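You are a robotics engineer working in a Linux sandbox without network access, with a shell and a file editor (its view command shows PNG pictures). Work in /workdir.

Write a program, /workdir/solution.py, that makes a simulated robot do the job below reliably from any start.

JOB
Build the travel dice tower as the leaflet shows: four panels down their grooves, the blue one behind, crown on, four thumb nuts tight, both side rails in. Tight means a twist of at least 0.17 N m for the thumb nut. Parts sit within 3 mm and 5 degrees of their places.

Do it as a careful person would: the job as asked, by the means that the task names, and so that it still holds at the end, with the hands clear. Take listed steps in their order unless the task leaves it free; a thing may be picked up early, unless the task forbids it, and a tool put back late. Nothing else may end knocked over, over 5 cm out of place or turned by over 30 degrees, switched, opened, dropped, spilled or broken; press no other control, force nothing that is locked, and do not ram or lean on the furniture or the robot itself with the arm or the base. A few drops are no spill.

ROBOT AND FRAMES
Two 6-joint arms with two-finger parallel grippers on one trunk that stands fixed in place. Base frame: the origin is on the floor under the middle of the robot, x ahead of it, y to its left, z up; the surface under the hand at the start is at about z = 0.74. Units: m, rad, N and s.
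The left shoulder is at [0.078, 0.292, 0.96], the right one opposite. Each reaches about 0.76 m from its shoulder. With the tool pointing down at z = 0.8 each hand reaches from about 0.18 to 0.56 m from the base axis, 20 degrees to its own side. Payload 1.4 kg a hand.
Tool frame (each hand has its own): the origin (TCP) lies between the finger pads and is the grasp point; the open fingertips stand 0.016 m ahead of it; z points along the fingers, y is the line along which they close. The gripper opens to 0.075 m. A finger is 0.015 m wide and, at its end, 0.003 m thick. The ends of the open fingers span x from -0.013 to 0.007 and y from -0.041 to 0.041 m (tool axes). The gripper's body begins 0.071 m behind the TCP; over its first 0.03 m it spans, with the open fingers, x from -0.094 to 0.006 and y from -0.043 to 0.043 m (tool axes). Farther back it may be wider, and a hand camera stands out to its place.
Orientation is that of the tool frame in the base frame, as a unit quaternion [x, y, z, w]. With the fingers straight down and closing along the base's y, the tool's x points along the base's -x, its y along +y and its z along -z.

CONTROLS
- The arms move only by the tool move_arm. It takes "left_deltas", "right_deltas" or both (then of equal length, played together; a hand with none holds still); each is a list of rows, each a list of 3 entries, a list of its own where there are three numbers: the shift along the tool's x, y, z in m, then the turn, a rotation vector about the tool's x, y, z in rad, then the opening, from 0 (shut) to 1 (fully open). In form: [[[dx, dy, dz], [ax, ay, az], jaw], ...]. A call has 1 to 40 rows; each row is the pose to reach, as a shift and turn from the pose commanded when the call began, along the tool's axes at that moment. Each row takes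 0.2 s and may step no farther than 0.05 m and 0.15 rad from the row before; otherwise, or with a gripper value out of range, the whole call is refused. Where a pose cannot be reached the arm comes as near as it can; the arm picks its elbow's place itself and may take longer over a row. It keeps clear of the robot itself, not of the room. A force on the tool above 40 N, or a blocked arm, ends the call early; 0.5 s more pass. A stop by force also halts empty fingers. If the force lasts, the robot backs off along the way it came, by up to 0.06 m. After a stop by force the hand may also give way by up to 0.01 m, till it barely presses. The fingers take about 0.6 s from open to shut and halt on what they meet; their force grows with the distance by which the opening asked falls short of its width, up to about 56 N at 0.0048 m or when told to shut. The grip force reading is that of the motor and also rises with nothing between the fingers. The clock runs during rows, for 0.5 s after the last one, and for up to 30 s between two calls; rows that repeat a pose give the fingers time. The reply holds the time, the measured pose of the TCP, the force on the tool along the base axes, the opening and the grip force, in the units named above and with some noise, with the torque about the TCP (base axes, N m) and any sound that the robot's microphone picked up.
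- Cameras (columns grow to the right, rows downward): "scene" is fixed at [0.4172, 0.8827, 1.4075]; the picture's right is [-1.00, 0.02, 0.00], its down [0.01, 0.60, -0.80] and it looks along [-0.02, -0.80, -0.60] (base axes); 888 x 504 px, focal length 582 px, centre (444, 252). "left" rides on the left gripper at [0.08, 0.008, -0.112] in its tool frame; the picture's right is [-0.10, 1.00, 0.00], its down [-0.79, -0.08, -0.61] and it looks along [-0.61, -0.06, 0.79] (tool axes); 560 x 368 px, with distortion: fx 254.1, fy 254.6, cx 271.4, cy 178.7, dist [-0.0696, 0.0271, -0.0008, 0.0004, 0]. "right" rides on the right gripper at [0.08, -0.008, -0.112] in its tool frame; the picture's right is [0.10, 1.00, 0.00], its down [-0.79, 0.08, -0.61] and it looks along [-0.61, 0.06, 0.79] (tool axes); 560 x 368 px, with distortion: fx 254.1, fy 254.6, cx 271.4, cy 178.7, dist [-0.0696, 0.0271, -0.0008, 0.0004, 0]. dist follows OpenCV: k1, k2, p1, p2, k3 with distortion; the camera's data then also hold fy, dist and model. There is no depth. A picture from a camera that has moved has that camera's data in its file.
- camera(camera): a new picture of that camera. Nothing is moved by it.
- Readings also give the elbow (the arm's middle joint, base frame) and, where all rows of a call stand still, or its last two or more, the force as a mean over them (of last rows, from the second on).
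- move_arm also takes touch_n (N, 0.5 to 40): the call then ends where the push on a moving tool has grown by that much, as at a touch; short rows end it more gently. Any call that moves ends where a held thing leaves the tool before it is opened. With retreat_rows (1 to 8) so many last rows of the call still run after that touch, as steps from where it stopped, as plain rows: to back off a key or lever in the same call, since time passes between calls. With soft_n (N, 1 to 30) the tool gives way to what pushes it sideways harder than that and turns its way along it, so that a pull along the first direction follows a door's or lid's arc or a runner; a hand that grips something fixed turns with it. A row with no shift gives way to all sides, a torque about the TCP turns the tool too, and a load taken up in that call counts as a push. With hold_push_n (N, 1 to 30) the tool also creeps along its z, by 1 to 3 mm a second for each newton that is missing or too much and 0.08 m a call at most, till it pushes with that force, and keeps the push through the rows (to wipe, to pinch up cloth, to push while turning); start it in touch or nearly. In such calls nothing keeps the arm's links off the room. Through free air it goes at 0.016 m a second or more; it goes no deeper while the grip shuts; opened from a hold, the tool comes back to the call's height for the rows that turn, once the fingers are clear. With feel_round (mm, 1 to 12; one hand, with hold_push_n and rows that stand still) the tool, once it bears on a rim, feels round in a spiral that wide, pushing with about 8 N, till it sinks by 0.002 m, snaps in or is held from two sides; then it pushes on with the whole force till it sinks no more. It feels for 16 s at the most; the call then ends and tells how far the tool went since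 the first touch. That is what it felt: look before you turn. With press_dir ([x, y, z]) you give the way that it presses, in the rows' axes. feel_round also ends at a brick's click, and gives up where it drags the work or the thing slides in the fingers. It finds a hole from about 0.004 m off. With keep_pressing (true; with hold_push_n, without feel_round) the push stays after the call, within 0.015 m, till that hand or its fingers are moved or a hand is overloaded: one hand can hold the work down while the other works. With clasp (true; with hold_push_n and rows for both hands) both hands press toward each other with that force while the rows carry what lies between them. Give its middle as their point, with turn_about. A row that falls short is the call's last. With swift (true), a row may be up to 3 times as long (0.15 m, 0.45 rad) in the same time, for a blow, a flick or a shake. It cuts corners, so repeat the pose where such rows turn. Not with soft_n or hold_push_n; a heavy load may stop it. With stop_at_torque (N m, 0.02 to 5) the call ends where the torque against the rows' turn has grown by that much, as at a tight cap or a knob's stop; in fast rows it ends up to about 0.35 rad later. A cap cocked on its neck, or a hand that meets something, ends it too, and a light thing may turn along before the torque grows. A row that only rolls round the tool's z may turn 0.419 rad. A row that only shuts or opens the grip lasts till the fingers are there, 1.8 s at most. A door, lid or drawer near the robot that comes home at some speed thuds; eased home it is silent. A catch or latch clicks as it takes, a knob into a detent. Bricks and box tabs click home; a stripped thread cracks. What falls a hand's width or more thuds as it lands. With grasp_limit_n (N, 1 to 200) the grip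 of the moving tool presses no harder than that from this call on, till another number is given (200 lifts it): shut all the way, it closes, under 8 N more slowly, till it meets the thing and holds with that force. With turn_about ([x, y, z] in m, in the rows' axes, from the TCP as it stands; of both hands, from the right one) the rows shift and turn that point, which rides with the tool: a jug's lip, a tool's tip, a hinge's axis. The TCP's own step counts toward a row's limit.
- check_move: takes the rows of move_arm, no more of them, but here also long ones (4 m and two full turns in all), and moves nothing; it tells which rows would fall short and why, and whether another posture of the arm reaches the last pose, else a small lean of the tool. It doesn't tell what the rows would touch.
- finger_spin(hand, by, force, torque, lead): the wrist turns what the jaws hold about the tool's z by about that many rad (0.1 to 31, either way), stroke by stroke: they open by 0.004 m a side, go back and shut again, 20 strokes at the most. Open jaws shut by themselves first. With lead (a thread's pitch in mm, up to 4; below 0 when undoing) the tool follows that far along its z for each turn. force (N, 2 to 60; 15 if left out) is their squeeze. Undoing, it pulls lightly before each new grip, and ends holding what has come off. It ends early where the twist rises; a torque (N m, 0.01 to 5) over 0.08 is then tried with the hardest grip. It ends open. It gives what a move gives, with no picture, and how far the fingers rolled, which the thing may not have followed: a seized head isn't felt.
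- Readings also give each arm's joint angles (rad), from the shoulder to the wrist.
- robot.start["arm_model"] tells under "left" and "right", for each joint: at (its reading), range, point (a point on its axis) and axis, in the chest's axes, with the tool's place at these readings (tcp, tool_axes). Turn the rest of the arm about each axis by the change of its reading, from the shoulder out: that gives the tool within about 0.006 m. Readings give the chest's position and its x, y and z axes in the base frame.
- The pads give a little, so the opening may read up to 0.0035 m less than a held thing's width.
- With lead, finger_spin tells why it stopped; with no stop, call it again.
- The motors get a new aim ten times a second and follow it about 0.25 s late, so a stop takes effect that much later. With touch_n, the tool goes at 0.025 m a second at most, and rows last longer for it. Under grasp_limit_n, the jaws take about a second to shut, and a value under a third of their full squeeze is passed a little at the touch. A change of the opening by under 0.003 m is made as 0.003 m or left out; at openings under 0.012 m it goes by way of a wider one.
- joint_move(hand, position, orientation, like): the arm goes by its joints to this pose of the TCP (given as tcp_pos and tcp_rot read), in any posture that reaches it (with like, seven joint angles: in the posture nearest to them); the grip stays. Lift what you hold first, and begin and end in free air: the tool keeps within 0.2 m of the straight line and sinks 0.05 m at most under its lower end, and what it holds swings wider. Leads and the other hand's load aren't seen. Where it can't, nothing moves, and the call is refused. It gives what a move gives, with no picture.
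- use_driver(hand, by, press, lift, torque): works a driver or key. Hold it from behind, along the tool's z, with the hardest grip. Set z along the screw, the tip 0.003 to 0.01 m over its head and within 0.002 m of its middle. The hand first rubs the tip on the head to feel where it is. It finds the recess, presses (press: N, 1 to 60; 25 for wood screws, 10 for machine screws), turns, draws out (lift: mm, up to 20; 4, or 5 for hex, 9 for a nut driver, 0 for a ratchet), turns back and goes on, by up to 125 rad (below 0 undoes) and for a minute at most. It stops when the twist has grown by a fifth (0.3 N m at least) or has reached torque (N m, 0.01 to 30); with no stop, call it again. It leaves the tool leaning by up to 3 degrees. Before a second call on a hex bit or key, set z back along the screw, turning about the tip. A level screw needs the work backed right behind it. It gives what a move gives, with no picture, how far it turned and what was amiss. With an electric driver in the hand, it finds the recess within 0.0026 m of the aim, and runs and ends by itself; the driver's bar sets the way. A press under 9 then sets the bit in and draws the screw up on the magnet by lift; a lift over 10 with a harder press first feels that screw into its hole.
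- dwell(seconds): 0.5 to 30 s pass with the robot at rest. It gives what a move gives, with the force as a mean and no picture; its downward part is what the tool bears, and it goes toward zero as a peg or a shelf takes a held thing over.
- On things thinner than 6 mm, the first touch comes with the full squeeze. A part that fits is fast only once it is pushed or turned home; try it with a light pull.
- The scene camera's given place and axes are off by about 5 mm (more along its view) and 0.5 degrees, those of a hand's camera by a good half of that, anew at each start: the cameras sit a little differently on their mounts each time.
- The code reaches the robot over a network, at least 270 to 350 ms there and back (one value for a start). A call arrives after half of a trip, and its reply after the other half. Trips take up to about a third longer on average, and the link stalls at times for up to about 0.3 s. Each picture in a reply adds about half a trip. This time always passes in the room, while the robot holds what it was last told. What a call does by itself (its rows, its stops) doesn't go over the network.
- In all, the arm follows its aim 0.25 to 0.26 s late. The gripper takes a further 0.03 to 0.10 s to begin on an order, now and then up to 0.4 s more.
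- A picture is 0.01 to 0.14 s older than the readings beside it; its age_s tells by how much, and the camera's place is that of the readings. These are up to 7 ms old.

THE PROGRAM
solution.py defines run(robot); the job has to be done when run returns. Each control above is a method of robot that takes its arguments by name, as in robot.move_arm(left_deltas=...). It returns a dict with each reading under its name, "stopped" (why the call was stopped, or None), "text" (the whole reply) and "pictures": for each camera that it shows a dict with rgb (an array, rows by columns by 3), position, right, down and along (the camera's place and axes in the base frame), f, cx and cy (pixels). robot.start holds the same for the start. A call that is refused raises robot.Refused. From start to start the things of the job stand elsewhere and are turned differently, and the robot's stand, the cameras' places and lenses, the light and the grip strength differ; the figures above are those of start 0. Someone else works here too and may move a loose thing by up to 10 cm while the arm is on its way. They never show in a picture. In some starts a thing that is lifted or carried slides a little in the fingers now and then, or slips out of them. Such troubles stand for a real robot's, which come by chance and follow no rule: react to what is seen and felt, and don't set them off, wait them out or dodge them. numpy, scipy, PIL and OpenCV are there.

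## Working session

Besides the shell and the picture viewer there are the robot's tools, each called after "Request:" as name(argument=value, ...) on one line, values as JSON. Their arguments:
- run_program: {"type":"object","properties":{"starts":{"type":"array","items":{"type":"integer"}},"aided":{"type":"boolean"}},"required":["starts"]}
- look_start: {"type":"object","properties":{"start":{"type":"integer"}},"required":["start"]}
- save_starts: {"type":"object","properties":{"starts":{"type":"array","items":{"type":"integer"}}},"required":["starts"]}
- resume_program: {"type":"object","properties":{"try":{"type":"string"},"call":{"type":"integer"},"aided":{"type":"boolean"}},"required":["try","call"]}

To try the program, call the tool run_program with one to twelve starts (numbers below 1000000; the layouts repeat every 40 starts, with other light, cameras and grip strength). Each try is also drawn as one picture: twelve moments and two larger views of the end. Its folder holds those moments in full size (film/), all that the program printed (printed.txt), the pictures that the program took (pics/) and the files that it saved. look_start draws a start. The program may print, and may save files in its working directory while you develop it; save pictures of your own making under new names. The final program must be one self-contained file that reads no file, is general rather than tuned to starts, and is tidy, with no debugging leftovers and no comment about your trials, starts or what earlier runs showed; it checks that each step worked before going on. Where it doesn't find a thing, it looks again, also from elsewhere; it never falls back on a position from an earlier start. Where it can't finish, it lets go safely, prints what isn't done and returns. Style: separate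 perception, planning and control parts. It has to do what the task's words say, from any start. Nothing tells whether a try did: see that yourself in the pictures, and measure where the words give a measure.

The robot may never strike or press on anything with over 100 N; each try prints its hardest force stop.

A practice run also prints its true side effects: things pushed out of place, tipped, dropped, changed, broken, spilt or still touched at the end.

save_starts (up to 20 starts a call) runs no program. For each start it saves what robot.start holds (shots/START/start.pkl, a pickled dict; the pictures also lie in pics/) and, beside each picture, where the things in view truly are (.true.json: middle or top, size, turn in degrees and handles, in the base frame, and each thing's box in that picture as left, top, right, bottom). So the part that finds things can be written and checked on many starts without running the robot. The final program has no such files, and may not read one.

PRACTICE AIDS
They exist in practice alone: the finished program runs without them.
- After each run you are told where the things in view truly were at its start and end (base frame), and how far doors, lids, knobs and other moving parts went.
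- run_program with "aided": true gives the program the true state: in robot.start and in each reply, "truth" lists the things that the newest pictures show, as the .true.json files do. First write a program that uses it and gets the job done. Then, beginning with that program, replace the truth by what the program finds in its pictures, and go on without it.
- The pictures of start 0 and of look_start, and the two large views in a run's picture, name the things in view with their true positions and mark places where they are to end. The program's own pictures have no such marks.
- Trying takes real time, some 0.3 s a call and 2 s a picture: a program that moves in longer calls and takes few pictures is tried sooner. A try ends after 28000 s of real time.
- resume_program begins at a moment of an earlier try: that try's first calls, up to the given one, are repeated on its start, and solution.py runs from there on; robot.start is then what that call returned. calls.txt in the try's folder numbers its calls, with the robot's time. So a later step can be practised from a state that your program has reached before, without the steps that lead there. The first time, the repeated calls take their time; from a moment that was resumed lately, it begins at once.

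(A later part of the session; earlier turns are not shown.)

View /workdir/v/a.png

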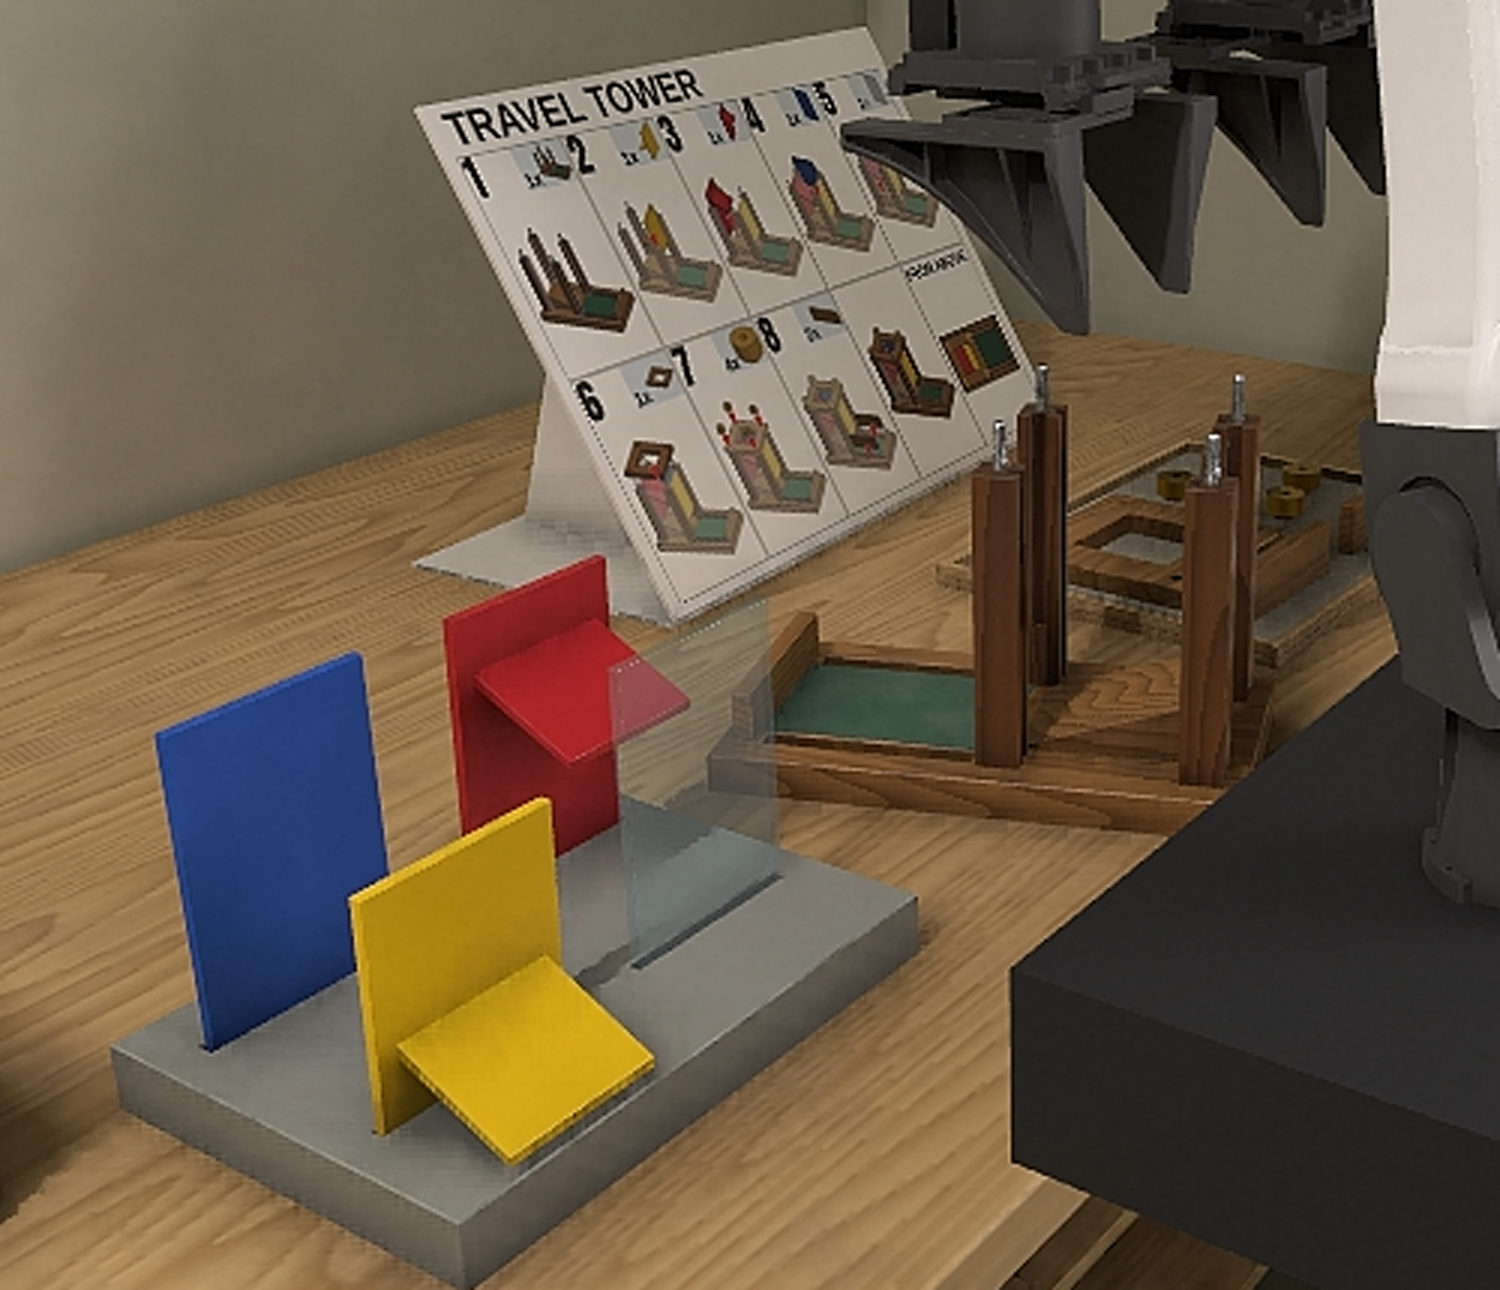

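```bash
cd /workdir; python3 -c "
import json,pickle,numpy as np
for s in range(40):
    T={}
    for c in ('scene','left','right'):
        for x in json.load(open(f'shots/{s}/pics/000_{c}.true.json'))['things']:
            T[(x['name'],tuple(x.get('centre',[0])))]=x
    t=list(T.values())
    d=pickle.load(open(f'shots/{s}/start.pkl','rb'))
    j=json.load(open(f'shots/{s}/pics/000_scene.json'))
    g=lambda n:[(x['centre'][:2],x['yaw']) for x in t if x['name']==n]
    print(s,'F',g('tower frame'),'T',g('fittings tray'),'S',g('panel stand'),'L',d['left_tcp_pos'],'R',d['right_tcp_pos'],round(d['chest position'][2],3), round(d['pictures']['left']['f']))
    o=[x for x in t if not any(k in x['name'] for k in('panel','frame','tray','nut','rail','crown'))]
    if s<4: print('     ',o)
"
```

```text
0 F [([0.443, 0.12], -27.0)] T [([0.463, -0.171], -95.0)] S [([0.431, 0.403], -92.0)] L [0.2857, 0.1768, 1.0101] R [0.3143, -0.1131, 0.9797] 0.96 254
      []
1 F [([0.406, -0.023], -175.0)] T [([0.393, -0.282], -89.0)] S [([0.349, 0.277], -99.0)] L [0.2913, 0.4157, 0.978] R [0.3395, -0.2009, 0.9795] 0.96 254
      [{'name': 'travel tower leaflet', 'centre': [0.673, -0.226, 0.873], 'size': [0.42, 0.193, 0.265], 'yaw': -90.0, 'tilt': 0, 'foot_top_z': [0.74, 1.005], 'box': [53, 171, 338, 372]}, {'name': 'red t-shirt', 'centre': [0.594, 0.576, 0.79], 'corners': [[0.492, 0.481, 0.759], [0.689, 0.496, 0.748], [0.712, 0.622, 0.754], [0.509, 0.663, 0.814]], 'top_z': 0.885, 'own_corners': [[0.551, 0.478, 0.746], [0.569, 0.51, 0.745], [0.634, 0.48, 0.774], [0.619, 0.48, 0.748]], 'lies_open': 0.12, 'neck': [0.616, 0.634, 0.823]}]
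2 F [([0.461, -0.087], 4.0)] T [([0.51, -0.375], -92.0)] S [([0.486, 0.205], -90.0)] L [0.3053, 0.3909, 0.9797] R [0.201, -0.5221, 0.9796] 0.96 254
      [{'name': 'red t-shirt', 'centre': [0.694, 0.476, 0.79], 'corners': [[0.592, 0.381, 0.759], [0.789, 0.396, 0.748], [0.812, 0.522, 0.754], [0.609, 0.563, 0.814]], 'top_z': 0.885, 'own_corners': [[0.651, 0.378, 0.746], [0.669, 0.41, 0.745], [0.734, 0.38, 0.774], [0.719, 0.38, 0.748]], 'lies_open': 0.12, 'neck': [0.716, 0.534, 0.823], 'box': [543, 333, 565, 347]}]
3 F [([0.513, 0.08], -169.0)] T [([0.505, -0.223], -82.0)] S [([0.467, 0.357], -117.0)] L [0.3163, 0.1023, 0.9801] R [0.3086, -0.1246, 0.9799] 0.96 254
      []
4 F [([0.486, 0.085], 11.0)] T [([0.484, -0.219], -82.0)] S [([0.477, 0.348], -101.0)] L [0.2642, 0.4595, 0.9792] R [0.3102, -0.1213, 0.9801] 0.96 254
5 F [([0.519, -0.028], -162.0)] T [([0.499, -0.334], -84.0)] S [([0.469, 0.24], -96.0)] L [0.2926, 0.4146, 1.0047] R [0.2192, -0.5042, 0.9797] 0.96 254
6 F [([0.394, 0.027], -114.0)] T [([0.404, -0.276], -92.0)] S [([0.365, 0.314], -99.0)] L [0.2799, 0.4322, 0.9767] R [0.3223, -0.2271, 0.979] 0.96 254
7 F [([0.322, 0.081], 65.0)] T [([0.35, -0.225], -90.0)] S [([0.34, 0.35], -90.0)] L [0.2575, 0.0894, 1.008] R [0.3019, -0.1409, 1.0148] 0.96 254
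8 F [([0.451, -0.02], -117.0)] T [([0.461, -0.323], -90.0)] S [([0.44, 0.25], -90.0)] L [0.2936, 0.4145, 0.9777] R [0.3181, -0.2727, 0.9801] 0.96 254
9 F [([0.461, 0.161], 14.0)] T [([0.495, -0.176], -96.0)] S [([0.467, 0.4], -89.0)] L [0.2429, 0.4824, 0.9786] R [0.2771, -0.4393, 0.9769] 0.96 254
10 F [([0.378, 0.12], 21.0)] T [([0.418, -0.174], -91.0)] S [([0.39, 0.4], -90.0)] L [0.3021, 0.1404, 0.9801] R [0.317, -0.1027, 0.9795] 0.96 254
11 F [([0.331, -0.025], -159.0)] T [([0.344, -0.314], -85.0)] S [([0.316, 0.238], -91.0)] L [0.2723, 0.0208, 0.9806] R [0.3281, -0.3183, 1.0125] 0.96 254
12 F [([0.452, -0.024], -89.0)] T [([0.432, -0.325], -88.0)] S [([0.401, 0.261], -101.0)] L [0.2651, 0.0635, 0.9795] R [0.3371, -0.2497, 0.9789] 0.96 254
13 F [([0.452, 0.087], 21.0)] T [([0.5, -0.225], -90.0)] S [([0.458, 0.344], -78.0)] L [0.2633, 0.4592, 0.9788] R [0.2598, -0.4676, 0.9793] 0.96 254
14 F [([0.403, 0.076], -28.0)] T [([0.417, -0.226], -91.0)] S [([0.382, 0.337], -78.0)] L [0.2631, 0.4581, 0.9773] R [0.3094, -0.1239, 0.9801] 0.96 254
15 F [([0.522, -0.091], -6.0)] T [([0.491, -0.369], -90.0)] S [([0.44, 0.208], -94.0)] L [0.2716, 0.0273, 0.9803] R [0.2, -0.5196, 0.9794] 0.96 254
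16 F [([0.351, -0.017], 49.0)] T [([0.409, -0.314], -88.0)] S [([0.39, 0.25], -90.0)] L [0.2679, 0.0516, 0.9803] R [0.2827, -0.2746, 0.9799] 0.96 254
17 F [([0.534, 0.115], -92.0)] T [([0.515, -0.179], -93.0)] S [([0.463, 0.395], -94.0)] L [0.3073, 0.1355, 0.9787] R [0.2736, -0.4492, 0.9773] 0.96 254
18 F [([0.378, -0.038], -141.0)] T [([0.4, -0.325], -90.0)] S [([0.369, 0.231], -83.0)] L [0.2658, 0.0588, 0.9803] R [0.3273, -0.2214, 0.9801] 0.96 254
19 F [([0.35, 0.063], 158.0)] T [([0.358, -0.219], -84.0)] S [([0.332, 0.338], -93.0)] L [0.3026, 0.1416, 0.9801] R [0.2885, -0.1672, 1.0112] 0.96 254
20 F [([0.358, -0.009], 164.0)] T [([0.412, -0.282], -87.0)] S [([0.371, 0.292], -95.0)] L [0.288, 0.4178, 0.9772] R [0.3327, -0.2124, 0.9797] 0.96 254
21 F [([0.393, 0.057], -17.0)] T [([0.455, -0.226], -78.0)] S [([0.432, 0.332], -78.0)] L [0.3118, 0.12, 0.9801] R [0.255, -0.4731, 1.0051] 0.96 254
22 F [([0.343, 0.068], -44.0)] T [([0.394, -0.229], -92.0)] S [([0.392, 0.343], -85.0)] L [0.3035, 0.1381, 0.9801] R [0.3015, -0.139, 0.9799] 0.96 254
23 F [([0.427, -0.007], 148.0)] T [([0.452, -0.323], -88.0)] S [([0.417, 0.252], -91.0)] L [0.2666, 0.06, 0.9805] R [0.303, -0.2522, 1.0097] 0.96 254
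24 F [([0.368, 0.077], -72.0)] T [([0.39, -0.225], -94.0)] S [([0.39, 0.35], -90.0)] L [0.3141, 0.1137, 0.9834] R [0.2611, -0.4667, 0.9785] 0.96 254
25 F [([0.324, 0.029], 165.0)] T [([0.352, -0.274], -106.0)] S [([0.293, 0.291], -89.0)] L [0.2665, 0.0581, 0.9803] R [0.3036, -0.2998, 0.98] 0.96 254
26 F [([0.443, -0.049], -163.0)] T [([0.449, -0.367], -86.0)] S [([0.431, 0.2], -89.0)] L [0.3017, 0.3954, 1.0042] R [0.2035, -0.518, 0.9793] 0.96 254
27 F [([0.483, 0.084], -76.0)] T [([0.458, -0.212], -88.0)] S [([0.403, 0.351], -89.0)] L [0.3, 0.1481, 1.008] R [0.264, -0.4645, 0.977] 0.96 254
28 F [([0.415, -0.016], 104.0)] T [([0.384, -0.33], -84.0)] S [([0.39, 0.25], -90.0)] L [0.2975, 0.4024, 0.9774] R [0.3031, -0.2543, 1.014] 0.96 254
29 F [([0.408, 0.075], 129.0)] T [([0.456, -0.222], -91.0)] S [([0.44, 0.35], -90.0)] L [0.3067, 0.1304, 0.9801] R [0.3158, -0.1083, 0.98] 0.96 254
30 F [([0.331, 0.125], -75.0)] T [([0.413, -0.181], -84.0)] S [([0.371, 0.4], -92.0)] L [0.2408, 0.48, 1.0237] R [0.2582, -0.0855, 1.0118] 0.96 254
31 F [([0.342, 0.045], 96.0)] T [([0.389, -0.261], -90.0)] S [([0.354, 0.306], -92.0)] L [0.282, 0.4323, 0.9787] R [0.3552, -0.2295, 0.9798] 0.96 254
32 F [([0.464, 0.041], 135.0)] T [([0.51, -0.262], -95.0)] S [([0.473, 0.307], -90.0)] L [0.2766, 0.4396, 0.9779] R [0.2439, -0.4835, 0.9782] 0.96 254
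33 F [([0.536, 0.059], 31.0)] T [([0.544, -0.227], -91.0)] S [([0.489, 0.337], -84.0)] L [0.3114, 0.1169, 0.9802] R [0.2554, -0.473, 0.9787] 0.96 254
34 F [([0.474, 0.053], -172.0)] T [([0.5, -0.233], -86.0)] S [([0.477, 0.33], -82.0)] L [0.2693, 0.4506, 1.0275] R [0.2529, -0.4751, 0.9784] 0.96 254
35 F [([0.506, -0.091], -78.0)] T [([0.5, -0.375], -90.0)] S [([0.485, 0.181], -84.0)] L [0.3022, 0.3941, 0.9777] R [0.2006, -0.5188, 0.9801] 0.96 254
36 F [([0.517, 0.029], -174.0)] T [([0.496, -0.278], -89.0)] S [([0.483, 0.283], -82.0)] L [0.3151, 0.102, 0.9805] R [0.2431, -0.489, 0.9796] 0.96 254
37 F [([0.414, -0.018], -11.0)] T [([0.395, -0.28], -93.0)] S [([0.344, 0.286], -85.0)] L [0.2896, 0.4162, 0.9777] R [0.3126, -0.2411, 1.0252] 0.96 254
38 F [([0.379, -0.023], -66.0)] T [([0.438, -0.329], -93.0)] S [([0.428, 0.25], -91.0)] L [0.2977, 0.4067, 0.9786] R [0.3278, -0.221, 1.0039] 0.96 254
39 F [([0.394, 0.176], 180.0)] T [([0.428, -0.176], -91.0)] S [([0.437, 0.394], -79.0)] L [0.2967, 0.1534, 1.0107] R [0.2584, -0.0836, 1.0118] 0.96 254
```

View /workdir/runs/003_start10/pics/000_scene.png

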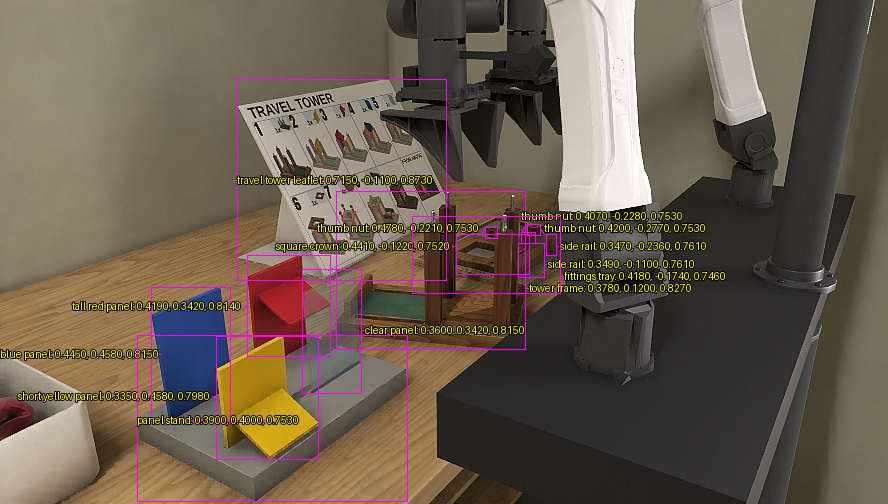

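```bash
cd /workdir; python3 -c "
import pickle,numpy as np
from scipy.spatial.transform import Rotation as R
np.set_printoptions(precision=4,suppress=True,linewidth=160)
for s in (0,1,2,3):
  d=pickle.load(open(f'shots/{s}/start.pkl','rb'))
  for h in ('left','right'):
    m=d['arm_model'][h]
    P=np.array(m['point']);A=np.array(m['axis']);at=np.array(m['at'])
    q=np.array([0,0,0,np.pi/2,np.pi/2,np.pi/2,0])
    Rm=np.eye(3);t=np.zeros(3);PP=[];AA=[]
    for i in range(7):
        PP.append(Rm@P[i]+t);AA.append(Rm@A[i])
        if i==2: continue
        r=R.from_rotvec(A[i]/np.linalg.norm(A[i])*(q[i]-at[i])).as_matrix()
        t=Rm@(P[i]-r@P[i])+t;Rm=Rm@r
    if s==0: print(np.c_[PP,AA])
    print(s,h,Rm@np.array(m['tcp'])+t,(Rm@np.array(m['tool_axes']).T).T.ravel())
"
python3 -c "
import json,numpy as np
for s in range(40):
    T={}
    for c in ('scene','left','right'):
        for x in json.load(open(f'shots/{s}/pics/000_{c}.true.json'))['things']:
            T[(x['name'],tuple(x.get('centre',[0])))]=x
    t=list(T.values())
    def rel(a,b):
        th=np.radians(b['yaw']);d=np.array(a['centre'][:2])-b['centre'][:2]
        return '%s(%4.0f %4.0f %4.0f)'%(a['name'].split()[-1 if 'panel' not in a['name'] else -2][:2],1000*(d[0]*np.cos(th)+d[1]*np.sin(th)),1000*(-d[0]*np.sin(th)+d[1]*np.cos(th)),(a['yaw']-b['yaw']+180)%360-180)
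    S=[x for x in t if x['name']=='panel stand'][0];Tr=[x for x in t if x['name']=='fittings tray'][0]
    L=[(x['centre'][:2],x['yaw']) for x in t if 'travel' in x['name']]
    print(s,' '.join(rel(x,S) for x in t if x['name'].endswith('panel')),'|',' '.join(rel(x,Tr) for x in t if x['name'] in('square crown','side rail')),L)
"
```

```text
[[ 0.06    0.3    -0.0409  0.      0.     -1.    ]
 [ 0.08    0.3     0.      0.0001  1.      0.    ]
 [ 0.08    0.3     0.      0.      0.      0.    ]
 [ 0.08    0.3     0.264   0.0001  1.     -0.    ]
 [ 0.325   0.3     0.324   0.0001  1.     -0.    ]
 [ 0.3645  0.3     0.25    0.9999 -0.0001  0.0001]
 [ 0.325   0.2999  0.2147 -0.      0.0001  1.0001]]
0 left [0.2811 0.2999 0.0837] [-1.      0.0001 -0.      0.0001  1.     -0.      0.     -0.0001 -1.0001]
[[ 0.06   -0.3    -0.0409  0.      0.      1.    ]
 [ 0.08   -0.2999  0.     -0.      1.      0.    ]
 [ 0.08   -0.2999  0.      0.      0.      0.    ]
 [ 0.0799 -0.3     0.264  -0.      1.      0.    ]
 [ 0.325  -0.2999  0.324  -0.      1.      0.    ]
 [ 0.3645 -0.2999  0.25   -1.     -0.      0.    ]
 [ 0.325  -0.3     0.2147  0.      0.     -1.    ]]
0 right [ 0.281  -0.3     0.0837] [-1.     -0.0001 -0.     -0.0001  1.      0.      0.      0.     -1.    ]
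1 left [0.281  0.3    0.0838] [-1.     -0.0001 -0.0001 -0.0001  1.      0.0001  0.0001  0.0001 -1.    ]
1 right [ 0.281  -0.3     0.0837] [-1.     -0.0001 -0.0001 -0.0001  1.     -0.      0.0001 -0.     -1.    ]
2 left [0.281  0.3    0.0837] [-1.     -0.      0.0001  0.      1.     -0.     -0.     -0.     -1.    ]
2 right [ 0.2811 -0.3     0.0837] [-1.     -0.     -0.0002 -0.      1.      0.      0.0002  0.     -1.    ]
3 left [0.281  0.3    0.0837] [-1.     -0.     -0.     -0.      1.     -0.0001 -0.0001 -0.0001 -1.    ]
3 right [ 0.2811 -0.3     0.0837] [-1.  0.  0. -0.  1.  0. -0.  0. -1.]
0 ye( -57  -55    0) cl(  58  -30    0) bl( -58   55    0) re(  58   30    0) | cr( -52   22    0) ra(  73  -59  154) ra( -63  -70    0) []
1 ye( -58  -55    0) cl(  58  -30    0) bl( -57   56    0) re(  58   29    0) | cr( -52   23    0) ra(  63  -70    0) ra( -63  -70    0) [([0.673, -0.226], -90.0)]
2 ye( -57  -55    0) cl(  58  -29    0) bl( -58   55    0) re(  58   30    0) | cr( -52   22    0) ra(  63  -71    0) ra( -64  -69    0) []
3 ye( -57  -56    0) cl(  59  -30    0) bl( -58   55    0) re(  58   30    0) | cr( -51   22    0) ra(  64  -70    0) ra( -62  -70    0) []
4 ye( -59  -54    0) cl(  58  -31    0) bl( -58   56    0) re(  57   29    0) | cr( -52   23    0) ra(  63  -70    0) ra( -63  -70    0) []
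5 ye( -59  -55    0) cl(  57  -29    0) bl( -59   55    0) re(  57   30    0) | cr( -52   23    0) ra(  63  -70    0) ra( -63  -70    0) []
6 ye( -58  -55    0) cl(  58  -29    0) bl( -57   56    0) re(  58   29    0) | cr( -53   22    0) ra(  62  -70    0) ra( -64  -70    0) [([0.702, -0.187], -98.0)]
7 ye( -58  -55    0) cl(  58  -30    0) bl( -58   55    0) re(  58   29    0) | cr( -52   22    0) ra(  63  -70    0) ra( -63  -70    0) [([0.658, -0.158], -77.0)]
8 ye( -58  -55    0) cl(  58  -30    0) bl( -58   55    0) re(  58   29    0) | cr( -51   22    0) ra(  63  -71    0) ra( -63  -70    0) [([0.712, -0.237], -89.0)]
9 ye( -58  -55    0) cl(  57  -30    0) bl( -58   55    0) re(  58   29    0) | cr( -52   22    0) ra(  64  -70    0) ra( -62  -70    0) []
10 ye( -58  -55    0) cl(  58  -30    0) bl( -58   55    0) re(  58   29    0) | cr( -52   22    0) ra(  63  -70    0) ra( -63  -70    0) [([0.715, -0.11], -86.0)]
11 ye( -58  -56    0) cl(  58  -30    0) bl( -59   55    0) re(  57   30    0) | cr( -52   22    0) ra(  63  -70    0) ra( -62  -70    0) [([0.596, -0.265], -90.0)]
12 ye( -59  -55    0) cl(  58  -31    0) bl( -59   55    0) re(  57   29    0) | cr( -52   23    0) ra(  63  -69    0) ra( -62  -70    0) [([0.708, -0.25], -86.0)]
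13 ye( -59  -55    0) cl(  58  -31    0) bl( -58   55    0) re(  58   29    0) | cr( -52   22    0) ra(  63  -70    0) ra( -63  -70    0) []
14 ye( -59  -55    0) cl(  58  -31    0) bl( -58   55    0) re(  58   29    0) | cr( -52   22    0) ra(  62  -70    0) ra( -64  -70    0) [([0.672, -0.15], -88.0)]
15 ye( -58  -54    0) cl(  58  -30    0) bl( -57   55    0) re(  58   29    0) | cr( -52   21    0) ra(  63  -70    0) ra( -63  -71    0) []
16 ye( -58  -55    0) cl(  58  -30    0) bl( -58   55    0) re(  58   29    0) | cr( -52   22    0) ra(  63  -70    0) ra( -63  -70    0) [([0.656, -0.303], -83.0)]
17 ye( -57  -55    0) cl(  58  -30    0) bl( -57   55    0) re(  58   29    0) | cr( -52   22    0) ra(  63  -70    0) ra( -63  -69    0) []
18 ye( -58  -55    0) cl(  58  -30    0) bl( -59   55    0) re(  58   29    0) | cr( -52   22    0) ra(  63  -70    0) ra( -63  -70    0) [([0.701, -0.268], -76.0)]
19 ye( -58  -55    0) cl(  58  -30    0) bl( -58   55    0) re(  58   29    0) | cr( -52   23    0) ra(  63  -70    0) ra( -63  -70    0) [([0.648, -0.165], -88.0)]
20 ye( -58  -54    0) cl(  57  -30    0) bl( -58   55    0) re(  58   29    0) | cr( -52   22    0) ra(  63  -69    0) ra( -62  -71    0) [([0.713, -0.199], -81.0)]
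21 ye( -59  -55    0) cl(  57  -30    0) bl( -58   55    0) re(  57   30    0) | cr( -52   21    0) ra(  63  -71    0) ra( -63  -70    0) []
22 ye( -58  -55    0) cl(  58  -30    0) bl( -58   55    0) re(  58   29    0) | cr( -52   22    0) ra(  62  -70    0) ra( -64  -69    0) [([0.674, -0.171], -102.0)]
23 ye( -58  -55    0) cl(  59  -30    0) bl( -58   55    0) re(  58   30    0) | cr( -39   25    1) ra(  63  -70    0) ra( -63  -69    0) []
24 ye( -58  -55    0) cl(  58  -30    0) bl( -58   55    0) re(  58   29    0) | cr( -52   22    0) ra(  62  -70    0) ra( -63  -70    0) []
25 ye( -57  -55    0) cl(  59  -29    0) bl( -58   55    0) re(  59   30    0) | cr( -52   22    0) ra(  64  -69    0) ra( -62  -70    0) [([0.628, -0.245], -88.0)]
26 ye( -57  -55    0) cl(  59  -29    0) bl( -58   55    0) re(  59   30    0) | cr( -52   23    0) ra(  63  -70    0) ra( -63  -70    0) []
27 ye( -58  -55    0) cl(  57  -31    0) bl( -57   55    0) re(  59   29    0) | cr( -51   22    0) ra(  64  -70    0) ra( -63  -71    0) []
28 ye( -58  -55    0) cl(  58  -30    0) bl( -58   55    0) re(  58   29    0) | cr( -52   23    0) ra(  63  -69    0) ra( -63  -70    0) []
29 ye( -58  -55    0) cl(  58  -30    0) bl( -58   55    0) re(  58   29    0) | cr( -52   22    0) ra(  62  -70    0) ra( -64  -70    0) []
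30 ye( -58  -55    0) cl(  58  -31    0) bl( -57   55    0) re(  58   29    0) | cr( -52   22    0) ra(  62  -71    0) ra( -64  -70    0) []
31 ye( -58  -55    0) cl(  58  -31    0) bl( -58   55    0) re(  58   29    0) | cr( -59   29  166) ra(  64  -69    1) ra( -62  -70    1) [([0.704, -0.226], -89.0)]
32 ye( -58  -56    0) cl(  58  -30    0) bl( -59   54    0) re(  58   29    0) | cr( -52   22    0) ra(  62  -70    0) ra( -63  -70    0) []
33 ye( -58  -55    0) cl(  58  -30    0) bl( -58   55    0) re(  58   29    0) | cr( -65    9    0) ra(  63  -70    0) ra( -63  -70    0) []
34 ye( -58  -54    0) cl(  58  -30    0) bl( -58   56    0) re(  58   29    0) | cr( -53   22    0) ra(  63  -70    0) ra( -63  -70    0) []
35 ye( -59  -54    0) cl(  57  -30    0) bl( -58   55    0) re(  58   29    0) | cr( -52   22    0) ra(  63  -70    0) ra( -63  -70    0) []
36 ye( -58  -55    0) cl(  57  -30    0) bl( -59   55    0) re(  58   29    0) | cr( -52   22    0) ra(  64  -69    0) ra( -62  -70    0) []
37 ye( -58  -55    0) cl(  59  -31    0) bl( -57   55    0) re(  59   29    0) | cr( -52   21    0) ra(  74  -78  173) ra( -63  -70    0) []
38 ye( -59  -55    0) cl(  58  -31    0) bl( -58   55    0) re(  58   29    0) | cr( -52   22    0) ra(  63  -71    0) ra( -63  -70    0) [([0.72, -0.236], -99.0)]
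39 ye( -58  -55    0) cl(  57  -29    0) bl( -59   55    0) re(  58   30    0) | cr( -52   22    0) ra(  63  -70    0) ra( -63  -70    0) []
```

```bash
mkdir -p /workdir/dev && cd /workdir && cat > dev/kin.py <<'E'
import math
import numpy as np
import cv2
from scipy.spatial.transform import Rotation

def rot(v):
    return Rotation.from_rotvec(np.asarray(v, float)).as_matrix()
def rotvec(R):
    return Rotation.from_matrix(R).as_rotvec()
def rx(a): return rot([a, 0, 0])
def ry(a): return rot([0, a, 0])
def rz(a): return rot([0, 0, a])
def pose(R=None, p=(0, 0, 0)):
    T = np.eye(4)
    if R is not None: T[:3, :3] = R
    T[:3, 3] = p
    return T
def inv(T):
    return pose(T[:3, :3].T, -T[:3, :3].T @ T[:3, 3])
def wrap(a):
    return (a + np.pi) % (2 * np.pi) - np.pi
DOWN = np.diag([-1.0, 1.0, -1.0])
SIDE = {'left': 1.0, 'right': -1.0}
LIM = np.array([[-2.58309, 3.01942], [-1.53589, 2.05949], [0.03491, 3.05433], [-1.53589, 1.53589], [0.03491, 3.10669], [-2.05949, 2.05949]])
def fk(hand, q, chest_z=0.96):
    s = SIDE[hand]
    T = pose(rz(-s * q[0]), [0.06, s * 0.3, chest_z])
    T = T @ pose(ry(q[1]), [0.02, 0, 0])
    T = T @ pose(ry(q[2] - np.pi / 2), [0, 0, 0.264])
    T = T @ pose(ry(q[3] - np.pi / 2), [0.245, 0, 0.06])
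    T = T @ pose(rx(s * (q[4] - np.pi / 2)), [0, 0, -0.074])
    T = T @ pose(rz(s * q[5]))
    return T @ pose(DOWN, [-0.044, 0, -0.1663])
def ik(hand, T, chest_z=0.96):
    s = SIDE[hand]
    R = T[:3, :3]
    w = T[:3, 3] - 0.044 * R[:, 0] - 0.1663 * R[:, 2] - np.array([0.06, s * 0.3, chest_z])
    phi = math.atan2(w[1], w[0])
    M = rz(-phi) @ R @ DOWN
    pitch, b, c = Rotation.from_matrix(M).as_euler('YXZ')
    r = math.hypot(w[0], w[1]) - 0.02 + 0.074 * math.sin(pitch)
    h = w[2] + 0.074 * math.cos(pitch)
    l1, l2 = 0.264, math.hypot(0.245, 0.06)
    d = math.hypot(r, h)
    cb = (d * d - l1 * l1 - l2 * l2) / (2 * l1 * l2)
    bend = math.acos(np.clip(cb, -1, 1))
    q2 = math.atan2(r, h) - math.atan2(l2 * math.sin(bend), l1 + l2 * math.cos(bend))
    q4 = bend + math.atan2(0.06, 0.245)
    q5 = pitch - q2 - q4 + np.pi
    q = np.array([-s * phi, q2, q4, q5, np.pi / 2 + s * b, s * c])
    return q, l1 + l2 - d
def margin(hand, T):
    q, slack = ik(hand, T)
    return slack, np.minimum(q - LIM[:, 0], LIM[:, 1] - q).min()
def down(p, yaw=0.0, pitch=0.0):
    """yaw about base z; pitch>0 leans the fingers away from the camera side."""
    return pose(rz(yaw) @ DOWN @ ry(-pitch), p)
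E
cat > dev/t.py <<'E'
from kin import *
import pickle
np.set_printoptions(precision=4,suppress=True,linewidth=160)
for s in (0,5):
  d=pickle.load(open(f'../shots/{s}/start.pkl','rb'))
  for h in SIDE:
    q=np.delete(d[h+'_joint angles'],2)
    T=fk(h,q); print(T[:3,3],d[h+'_tcp_pos'],Rotation.from_matrix(T[:3,:3]).as_quat(),d[h+'_tcp_rot'],ik(h,T)[0]-q)
print(down([0,0,0],0,0.5)[:3,2])
# reach of TCP pointing down by height and roll
for z in (0.78,0.86,0.9,0.95,1.0,1.03,1.06,1.1):
    out=[]
    for yaw in (0,1.0,1.57,2.0):
        ok=[x for x in np.arange(0.1,0.8,0.005) if (lambda m:m[0]>0.004 and m[1]>0.02)(margin('left',down([0.06+x,0.3,z],yaw)))]
        out.append((round(ok[0],3),round(ok[-1],3)) if ok else None)
    print(z,[tuple(map(float,o)) if o else None for o in out])
E
cd dev; python3 t.py
```

```text
[0.2856 0.1765 1.01  ] [0.2857, 0.1768, 1.0101] [-0.001   1.     -0.0022  0.0087] [-0.002, 1.0, -0.002, 0.009] [-0.  0. -0.  0.  0. -0.]
[ 0.3143 -0.1136  0.9799] [0.3143, -0.1131, 0.9797] [-0.0005  1.     -0.0015  0.0007] [-0.002, 1.0, -0.002, 0.001] [ 0. -0.  0. -0.  0. -0.]
[0.2927 0.4144 1.0049] [0.2926, 0.4146, 1.0047] [-0.0005  1.      0.0055  0.0013] [-0.001, 1.0, 0.005, 0.002] [-0.  0.  0. -0.  0. -0.]
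[ 0.219  -0.5044  0.9798] [0.2192, -0.5042, 0.9797] [ 0.003   1.     -0.0066  0.0002] [0.003, 1.0, -0.006, 0.0] [ 0. -0.  0.  0.  0.  0.]
[ 0.4794  0.     -0.8776]
0.78 [(0.1, 0.48), (0.1, 0.5), (0.1, 0.525), (0.1, 0.545)]
0.86 [(0.1, 0.465), (0.1, 0.485), (0.1, 0.51), (0.1, 0.525)]
0.9 [(0.1, 0.45), (0.1, 0.47), (0.1, 0.49), (0.1, 0.51)]
0.95 [(0.1, 0.41), (0.1, 0.43), (0.1, 0.455), (0.1, 0.47)]
1.0 [(0.105, 0.345), (0.12, 0.36), (0.14, 0.385), (0.16, 0.405)]
1.03 [(0.215, 0.23), (0.235, 0.25), (0.255, 0.27), (0.275, 0.29)]
1.06 [None, None, None, None]
1.1 [None, None, None, None]
```

```bash
cd /workdir && cat > dev/mot.py <<'E'
def reading_pose(r, hand):
    return pose(Rotation.from_quat(r[hand + '_tcp_rot']).as_matrix(), r[hand + '_tcp_pos'])
class Rig:
    def __init__(s, robot):
        s.robot = robot; s.r = robot.start
        s.cmd = {h: reading_pose(s.r, h) for h in SIDE}
        s.jaw = {h: 1.0 for h in SIDE}
    def at(s, h): return reading_pose(s.r, h)
    def rows(s, h, Ts, jaws=None):
        out = []
        for i, T in enumerate(Ts):
            D = inv(s.cmd[h]) @ T
            out.append([D[:3, 3].tolist(), rotvec(D[:3, :3]).tolist(), float(s.jaw[h] if jaws is None else jaws[i])])
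        return out
    def play(s, h, Ts, jaws=None, **kw):
        for k in range(0, len(Ts), 40):
            part = Ts[k:k + 40]
            s.r = s.robot.move_arm(**{h + '_deltas': s.rows(h, part, None if jaws is None else jaws[k:k + 40])}, **kw)
            s.cmd[h] = part[-1]
            if jaws is not None: s.jaw[h] = jaws[k:k + 40][-1]
            if s.r['stopped']:
                s.cmd[h] = s.at(h)
                print('STOP', s.r['stopped']); break
        return s.r
    def line(s, h, T, step=0.03, turn=0.12, A=None):
        A = s.cmd[h] if A is None else A
        v = rotvec(A[:3, :3].T @ T[:3, :3]); d = T[:3, 3] - A[:3, 3]
        n = max(1, int(np.ceil(max(np.linalg.norm(d) / step, np.linalg.norm(v) / turn))))
        return [pose(A[:3, :3] @ rot(v * k / n), A[:3, 3] + d * k / n) for k in range(1, n + 1)]
    def jline(s, h, T, step=0.035, turn=0.12):
        qa, qb = ik(h, s.cmd[h])[0], ik(h, T)[0]
        for n in range(1, 200):
            Ts = [fk(h, qa + (qb - qa) * k / n) for k in range(n + 1)]
            if all(np.linalg.norm(a[:3, 3] - b[:3, 3]) < step and np.linalg.norm(rotvec(a[:3, :3].T @ b[:3, :3])) < turn for a, b in zip(Ts, Ts[1:])):
                return Ts[1:]
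    def go(s, h, T, **kw): return s.play(h, s.line(h, T), **kw)
    def jgo(s, h, T, **kw): return s.play(h, s.jline(h, T), **kw)
    def err(s, h):
        D = inv(s.cmd[h]) @ s.at(h)
        return np.round((s.at(h) - s.cmd[h])[:3, 3] * 1000, 1), np.round(np.degrees(s.cmd[h][:3, :3] @ rotvec(D[:3, :3])), 2)
E
cat > dev/x1.py <<'E'
import os, pickle, time
def run(robot):
    print(os.getcwd(), os.listdir('.'), os.path.exists('/workdir/dev'), os.cpu_count(), [a for a in dir(robot) if a[0]!='_'])
    g = Rig(robot)
    print(robot.start.get('truth'))
    r = g.jgo('right', down([0.25, -0.45, 1.0], 0, 0.2))
    print(r['text']); print(r.keys(), r['pictures'].keys()); print(g.err('right'))
    r = robot.camera(camera='right'); print(r['text']); print(r.keys())
    for p, yaw, pit in [([0.33, 0.03, 0.97], -0.6, 0), ([0.36, 0.0, 0.95], -0.3, 0), ([0.36, 0.0, 0.95], 0.6, 0), ([0.36, 0.0, 0.95], -2.2, 0)]:
        T = down(p, yaw, pit); print(margin('left', T))
        r = g.jgo('left', T); print(g.err('left'), r['clock'], r['pictures'].keys())
    print(r['text'])
    print(robot.check_move(left_deltas=[[[0, 0, -0.2], [0, 0, 0], 1]])['text'])
E
cat dev/kin.py dev/mot.py dev/x1.py > solution.py
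```

```text
(no output)
```

Request:
run_program(starts=[11], aided=true)

```text
start 11: the program ran to its end; ended at 14 s after 7 calls; force stops 0; side effects: none; picture: runs/004_start11/film.png
truly, at the start (base frame, m): tower frame middle [0.331, -0.025, 0.827], turned -159.0 degrees; short yellow panel middle [0.261, 0.297, 0.798], turned -91.0 degrees; clear panel middle [0.285, 0.181, 0.815], turned -91.0 degrees; blue panel middle [0.372, 0.296, 0.815], turned -91.0 degrees; tall red panel middle [0.345, 0.18, 0.814], turned -91.0 degrees; square crown middle [0.361, -0.26, 0.752], turned -85.0 degrees; side rail middle [0.28, -0.383, 0.761], turned -85.0 degrees; side rail middle [0.269, -0.258, 0.761], turned -85.0 degrees; thumb nut middle [0.409, -0.355, 0.753], turned -85.0 degrees; thumb nut middle [0.414, -0.411, 0.753], turned -85.0 degrees; thumb nut middle [0.351, -0.361, 0.753], turned -85.0 degrees; thumb nut middle [0.356, -0.416, 0.753], turned -85.0 degrees; fittings tray middle [0.344, -0.314, 0.746], turned -85.0 degrees; panel stand middle [0.316, 0.238, 0.753], turned -91.0 degrees; travel tower leaflet middle [0.596, -0.265, 0.873], turned -90.0 degrees
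truly, at the end (base frame, m): tower frame middle [0.331, -0.025, 0.827], turned -159.0 degrees; short yellow panel middle [0.261, 0.297, 0.798], turned -91.0 degrees; clear panel middle [0.285, 0.181, 0.815], turned -91.0 degrees; blue panel middle [0.372, 0.296, 0.815], turned -91.0 degrees; tall red panel middle [0.345, 0.18, 0.814], turned -91.0 degrees; square crown middle [0.361, -0.26, 0.752], turned -85.0 degrees; side rail middle [0.28, -0.383, 0.761], turned -85.0 degrees; side rail middle [0.269, -0.258, 0.761], turned -85.0 degrees; thumb nut middle [0.409, -0.355, 0.753], turned -85.0 degrees; thumb nut middle [0.414, -0.411, 0.753], turned -85.0 degrees; thumb nut middle [0.351, -0.361, 0.753], turned -85.0 degrees; thumb nut middle [0.356, -0.416, 0.753], turned -85.0 degrees; fittings tray middle [0.344, -0.314, 0.746], turned -85.0 degrees; panel stand middle [0.316, 0.238, 0.753], turned -91.0 degrees; travel tower leaflet middle [0.596, -0.265, 0.873], turned -90.0 degrees
rip_width: 0.0751
right_grip_force: 0.0
right_joint angles: [-0.646, -0.12, 0.0, 1.845, 1.257, 1.452, -0.63]
right_elbow: [0.0509, -0.2928, 1.2218]
right joints allow a turn about the tool's z of: [2.967, -1.396]
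chest position: [0.0, -0.0, 0.96]
chest axes: [[1.0, 0.0, 0.0], [0.0, 1.0, 0.0], [0.0, 0.0, 1.0]]
head pan, tilt: [-0.152, 1.124]
dict_keys(['stopped', 'text', 'clock', 'left_tcp_pos', 'left_tcp_rot', 'left_force', 'left_ft_torque', 'left_grip_width', 'left_grip_force', 'left_joint angles', 'left_elbow', 'right_tcp_pos', 'right_tcp_rot', 'right_force', 'right_ft_torque', 'right_grip_width', 'right_grip_force', 'right_joint angles', 'right_elbow', "right joints allow a turn about the tool's z of", 'chest position', 'chest axes', 'head pan, tilt', 'truth', 'pictures']) dict_keys([])
(array([ 0.8, -1.2, -0.5]), array([-0.08, -0.02, -0.35]))
taken
dict_keys(['stopped', 'text', 'taken', 'truth', 'pictures'])
(0.03999892402573174, np.float64(0.05775637647966825))
(array([-1.5, -0. ,  0.9]), array([-0.21, -0.29, -0.06])) 4.0 dict_keys([])
(0.016388732393172012, np.float64(-0.014962212682473552))
(array([-2. , -0.2, -0.6]), array([-0.39, -0.29, -0.53])) 5.7 dict_keys([])
(0.04202999274415187, np.float64(0.11438659062909795))
(array([-0.2, -0.6, -3. ]), array([ 0.23,  0.43, -0.41])) 8.1 dict_keys([])
(0.04311186721510257, np.float64(0.11853028697809731))
(array([0.4, 0.1, 0.8]), array([-0.  ,  0.  ,  0.31])) 13.9 dict_keys([])
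clock: 13.9
left_tcp_pos: [0.3604, 0.0001, 0.9508]
left_tcp_rot: [0.89, 0.456, 0.0, 0.0]
left_force: [-2.4, 2.0, -1.8]
left_ft_torque: [-0.05, 0.01, 0.05]
left_grip_width: 0.0751
left_grip_force: 0.1
left_joint angles: [0.885, 0.663, 0.0, 1.056, 1.422, 1.571, -1.311]
left_elbow: [0.1761, 0.1589, 1.1679]
right_tcp_pos: [0.2507, -0.451, 0.9993]
right_tcp_rot: [0.003, 0.995, 0.0, 0.099]
right_force: [0.0, 0.3, -0.3]
right_ft_torque: [-0.03, -0.05, -0.02]
right_grip_width: 0.0751
right_grip_force: 0.2
right_joint angles: [-0.644, -0.12, 0.0, 1.845, 1.257, 1.452, -0.63]
right_elbow: [0.0509, -0.2928, 1.2218]
left joints allow a turn about the tool's z of: [0.698, -0.873]
chest position: [0.0, -0.0, 0.96]
chest axes: [[1.0, 0.0, 0.0], [0.0, 1.0, 0.0], [0.0, 0.0, 1.0]]
head pan, tilt: [-0.152, 1.124]
left hand would fall short: row 1 (row 1: joint 4 at its end (1 is at the shoulder); short by 0.172 m and 0.0 rad; no clear posture reaches the last pose from here; it does with the tool turned by [-0.314, -0.419, 0.0] rad about the base axes)
```

```bash
cd /workdir; ls -R runs/004_start11 | head -40; head -c 700 runs/004_start11/printed.txt; echo; grep -n "clock: " -A12 runs/004_start11/printed.txt | head -14; cat runs/004_start11/calls.txt | cut -c1-200
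```

```text
runs/004_start11:
calls.txt
film
film.png
pics
printed.txt
solution.py

runs/004_start11/film:
00_0s.png
01_0s.png
02_6s.png
03_6s.png
04_6s.png
05_6s.png
06_14s.png
07_14s.png
08_14s.png
09_14s.png
10_14s.png
11_14s.png

runs/004_start11/pics:
000_left.json
000_left.png
000_right.json
000_right.png
000_scene.json
000_scene.png
002_right.json
002_right.png
/workdir/runs/004_start11 ['.link', 'solution.py', 'printed.txt', 'pics'] True 2 ['Refused', 'start']
[{'name': 'tower frame', 'centre': [0.331, -0.025, 0.827], 'size': [0.24, 0.136, 0.174], 'yaw': -159.0, 'tilt': 0, 'foot_top_z': [0.74, 0.914]}, {'name': 'short yellow panel', 'centre': [0.261, 0.297, 0.798], 'size': [0.079, 0.053, 0.102], 'yaw': -91.0, 'tilt': 2, 'foot_top_z': [0.747, 0.85]}, {'name': 'clear panel', 'centre': [0.285, 0.181, 0.815], 'size': [0.079, 0.005, 0.134], 'yaw': -91.0, 'tilt': 0, 'foot_top_z': [0.748, 0.882]}, {'name': 'blue panel', 'centre': [0.372, 0.296, 0.815], 'size': [0.079, 0.005, 0.134], 'yaw': -91.0, 'tilt': 0, 'foot_top_z': [0.748, 0.882]}, {'name': 'tall r
3:clock: 1.7
4-left_tcp_pos: [0.2723, 0.0208, 0.9806]
5-left_tcp_rot: [0.001, 1.0, 0.0, 0.002]
6-left_force: [-0.4, -0.4, -0.1]
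7-left_ft_torque: [0.01, -0.01, 0.02]
8-left_grip_width: 0.0751
9-left_grip_force: 0.1
10-left_joint angles: [0.829, 0.417, 0.0, 1.316, 1.407, 1.573, 0.827]
11-left_elbow: [0.146, 0.206, 1.2009]
12-right_tcp_pos: [0.2508, -0.4512, 0.9995]
13-right_tcp_rot: [0.003, 0.995, -0.001, 0.1]
14-right_force: [2.0, -0.3, 1.0]
15-right_ft_torque: [0.01, 0.05, -0.01]
--
1 1.7 s move_arm
2 2.0 s camera
3 4.0 s move_arm
4 5.7 s move_arm
5 8.1 s move_arm
6 13.9 s move_arm
7 14.2 s check_move
```

View /workdir/runs/004_start11/film.png

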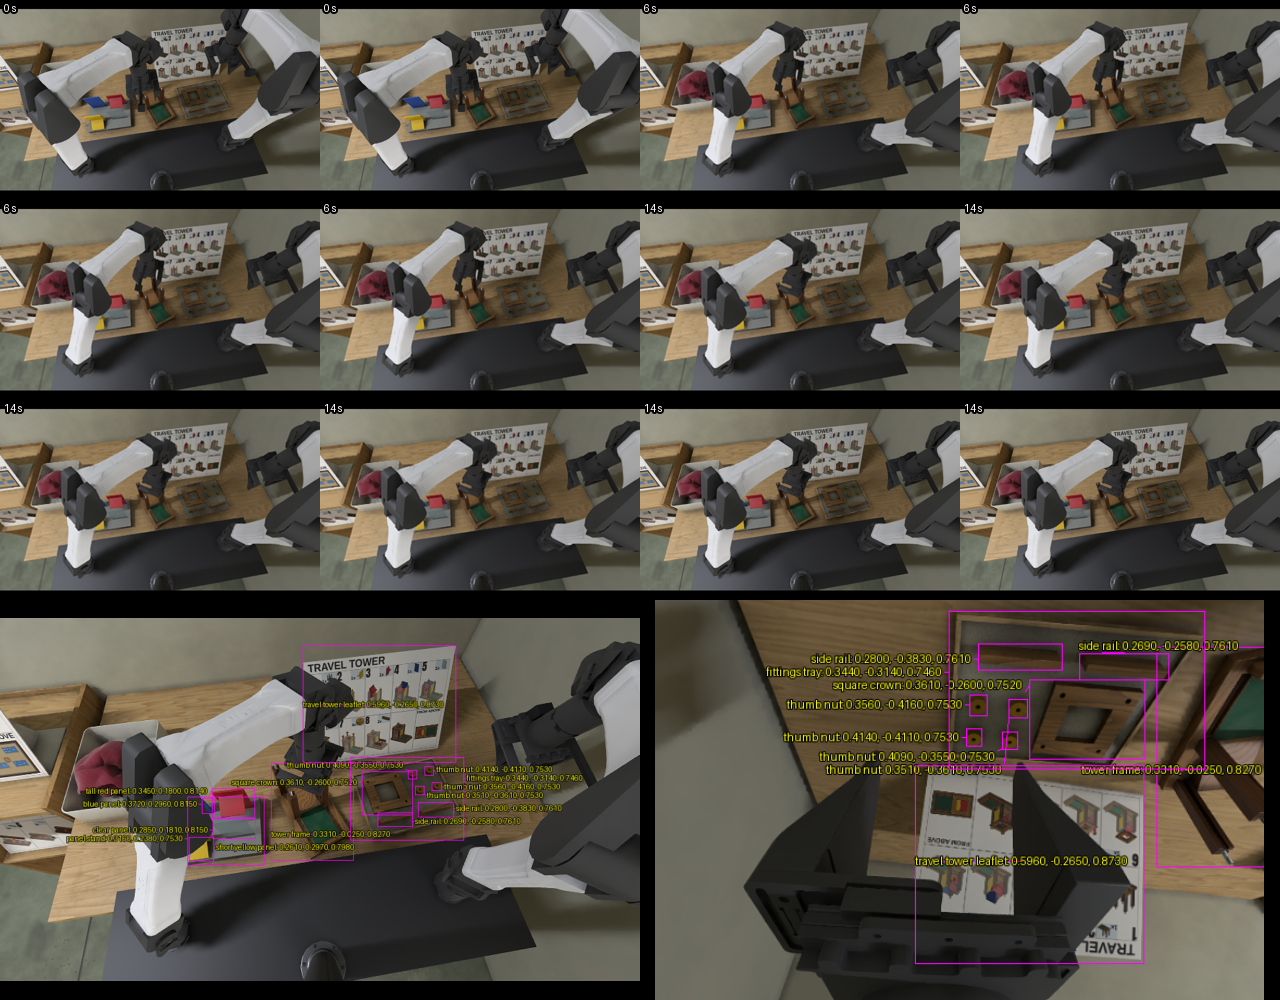

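```bash
cd /workdir && cat > dev/x1.py <<'E'
import os, pickle, time
LOG=[]
def snap(g, cam, tag=''):
    r = g.robot.camera(camera=cam)
    LOG.append(dict(cam=cam, tag=tag, pic=r['pictures'][cam], r={k:v for k,v in g.r.items() if k!='pictures'}, truth=r.get('truth')))
    pickle.dump(LOG, open('log.pkl','wb'))
def run(robot):
    g = Rig(robot)
    def view(h, p, yaw, pit, j=True):
        T = down(p, yaw, pit); m = margin(h, T)
        if m[0] < 0.003 or m[1] < 0.0: print('skip', h, p, yaw, pit, m); return
        (g.jgo if j else g.go)(h, T); g.r = robot.dwell(seconds=0.5); snap(g, h); print(len(LOG)-1, h, p, yaw, pit, g.err(h))
    for y in (-0.16, -0.27, -0.38):
        view('right', [0.535, y, 0.94], 0, 0.6)
    for y in (-0.38, -0.27, -0.16):
        view('right', [0.48, y, 0.86], 0, 0.55)
    view('right', [0.40, -0.26, 0.80], 0, 0.0)
    view('right', [0.38, -0.385, 0.79], 0, 0.0)
    view('right', [0.31, -0.37, 0.81], 0, 0.1)
    view('right', [0.30, -0.33, 0.82], 1.2, 0.3)
    view('right', [0.30, -0.25, 0.95], 0.3, 0.0)
    view('right', [0.33, -0.12, 0.95], 1.2, 0.0)
    g.jgo('right', down([0.25, -0.45, 1.0], 0, 0.2))
    # frame: posts about (0.382,-0.005)
    for p, yaw, pit in [([0.33, 0.03, 0.95], -0.6, 0), ([0.385, -0.005, 0.94], 0.37, 0), ([0.385, -0.005, 0.94], -0.4, 0.05),([0.385, -0.005, 0.94], -1.2, 0),  ([0.37, -0.005, 0.94], -2.0, 0), ([0.34, -0.02, 0.94], -2.6, 0),
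            ([0.30, -0.04, 0.94], -1.2, 0), ([0.28, -0.045, 0.94], 0.37, 0), ([0.27, -0.05, 0.82], 0.37, 0),([0.27, -0.05, 0.82], 0.37, 0.3), ([0.27, -0.05, 0.90], 0.37, 0.3), ([0.27, -0.05, 0.96], 0.37, 0.1),
            ([0.33, 0.24, 0.95], 0, 0), ([0.33, 0.24, 0.93], 1.5, 0), ([0.33, 0.24, 0.93], -1.5, 0)]:
        view('left', p, yaw, pit)
E
cat dev/kin.py dev/mot.py dev/x1.py > solution.py
```

```text
(no output)
```

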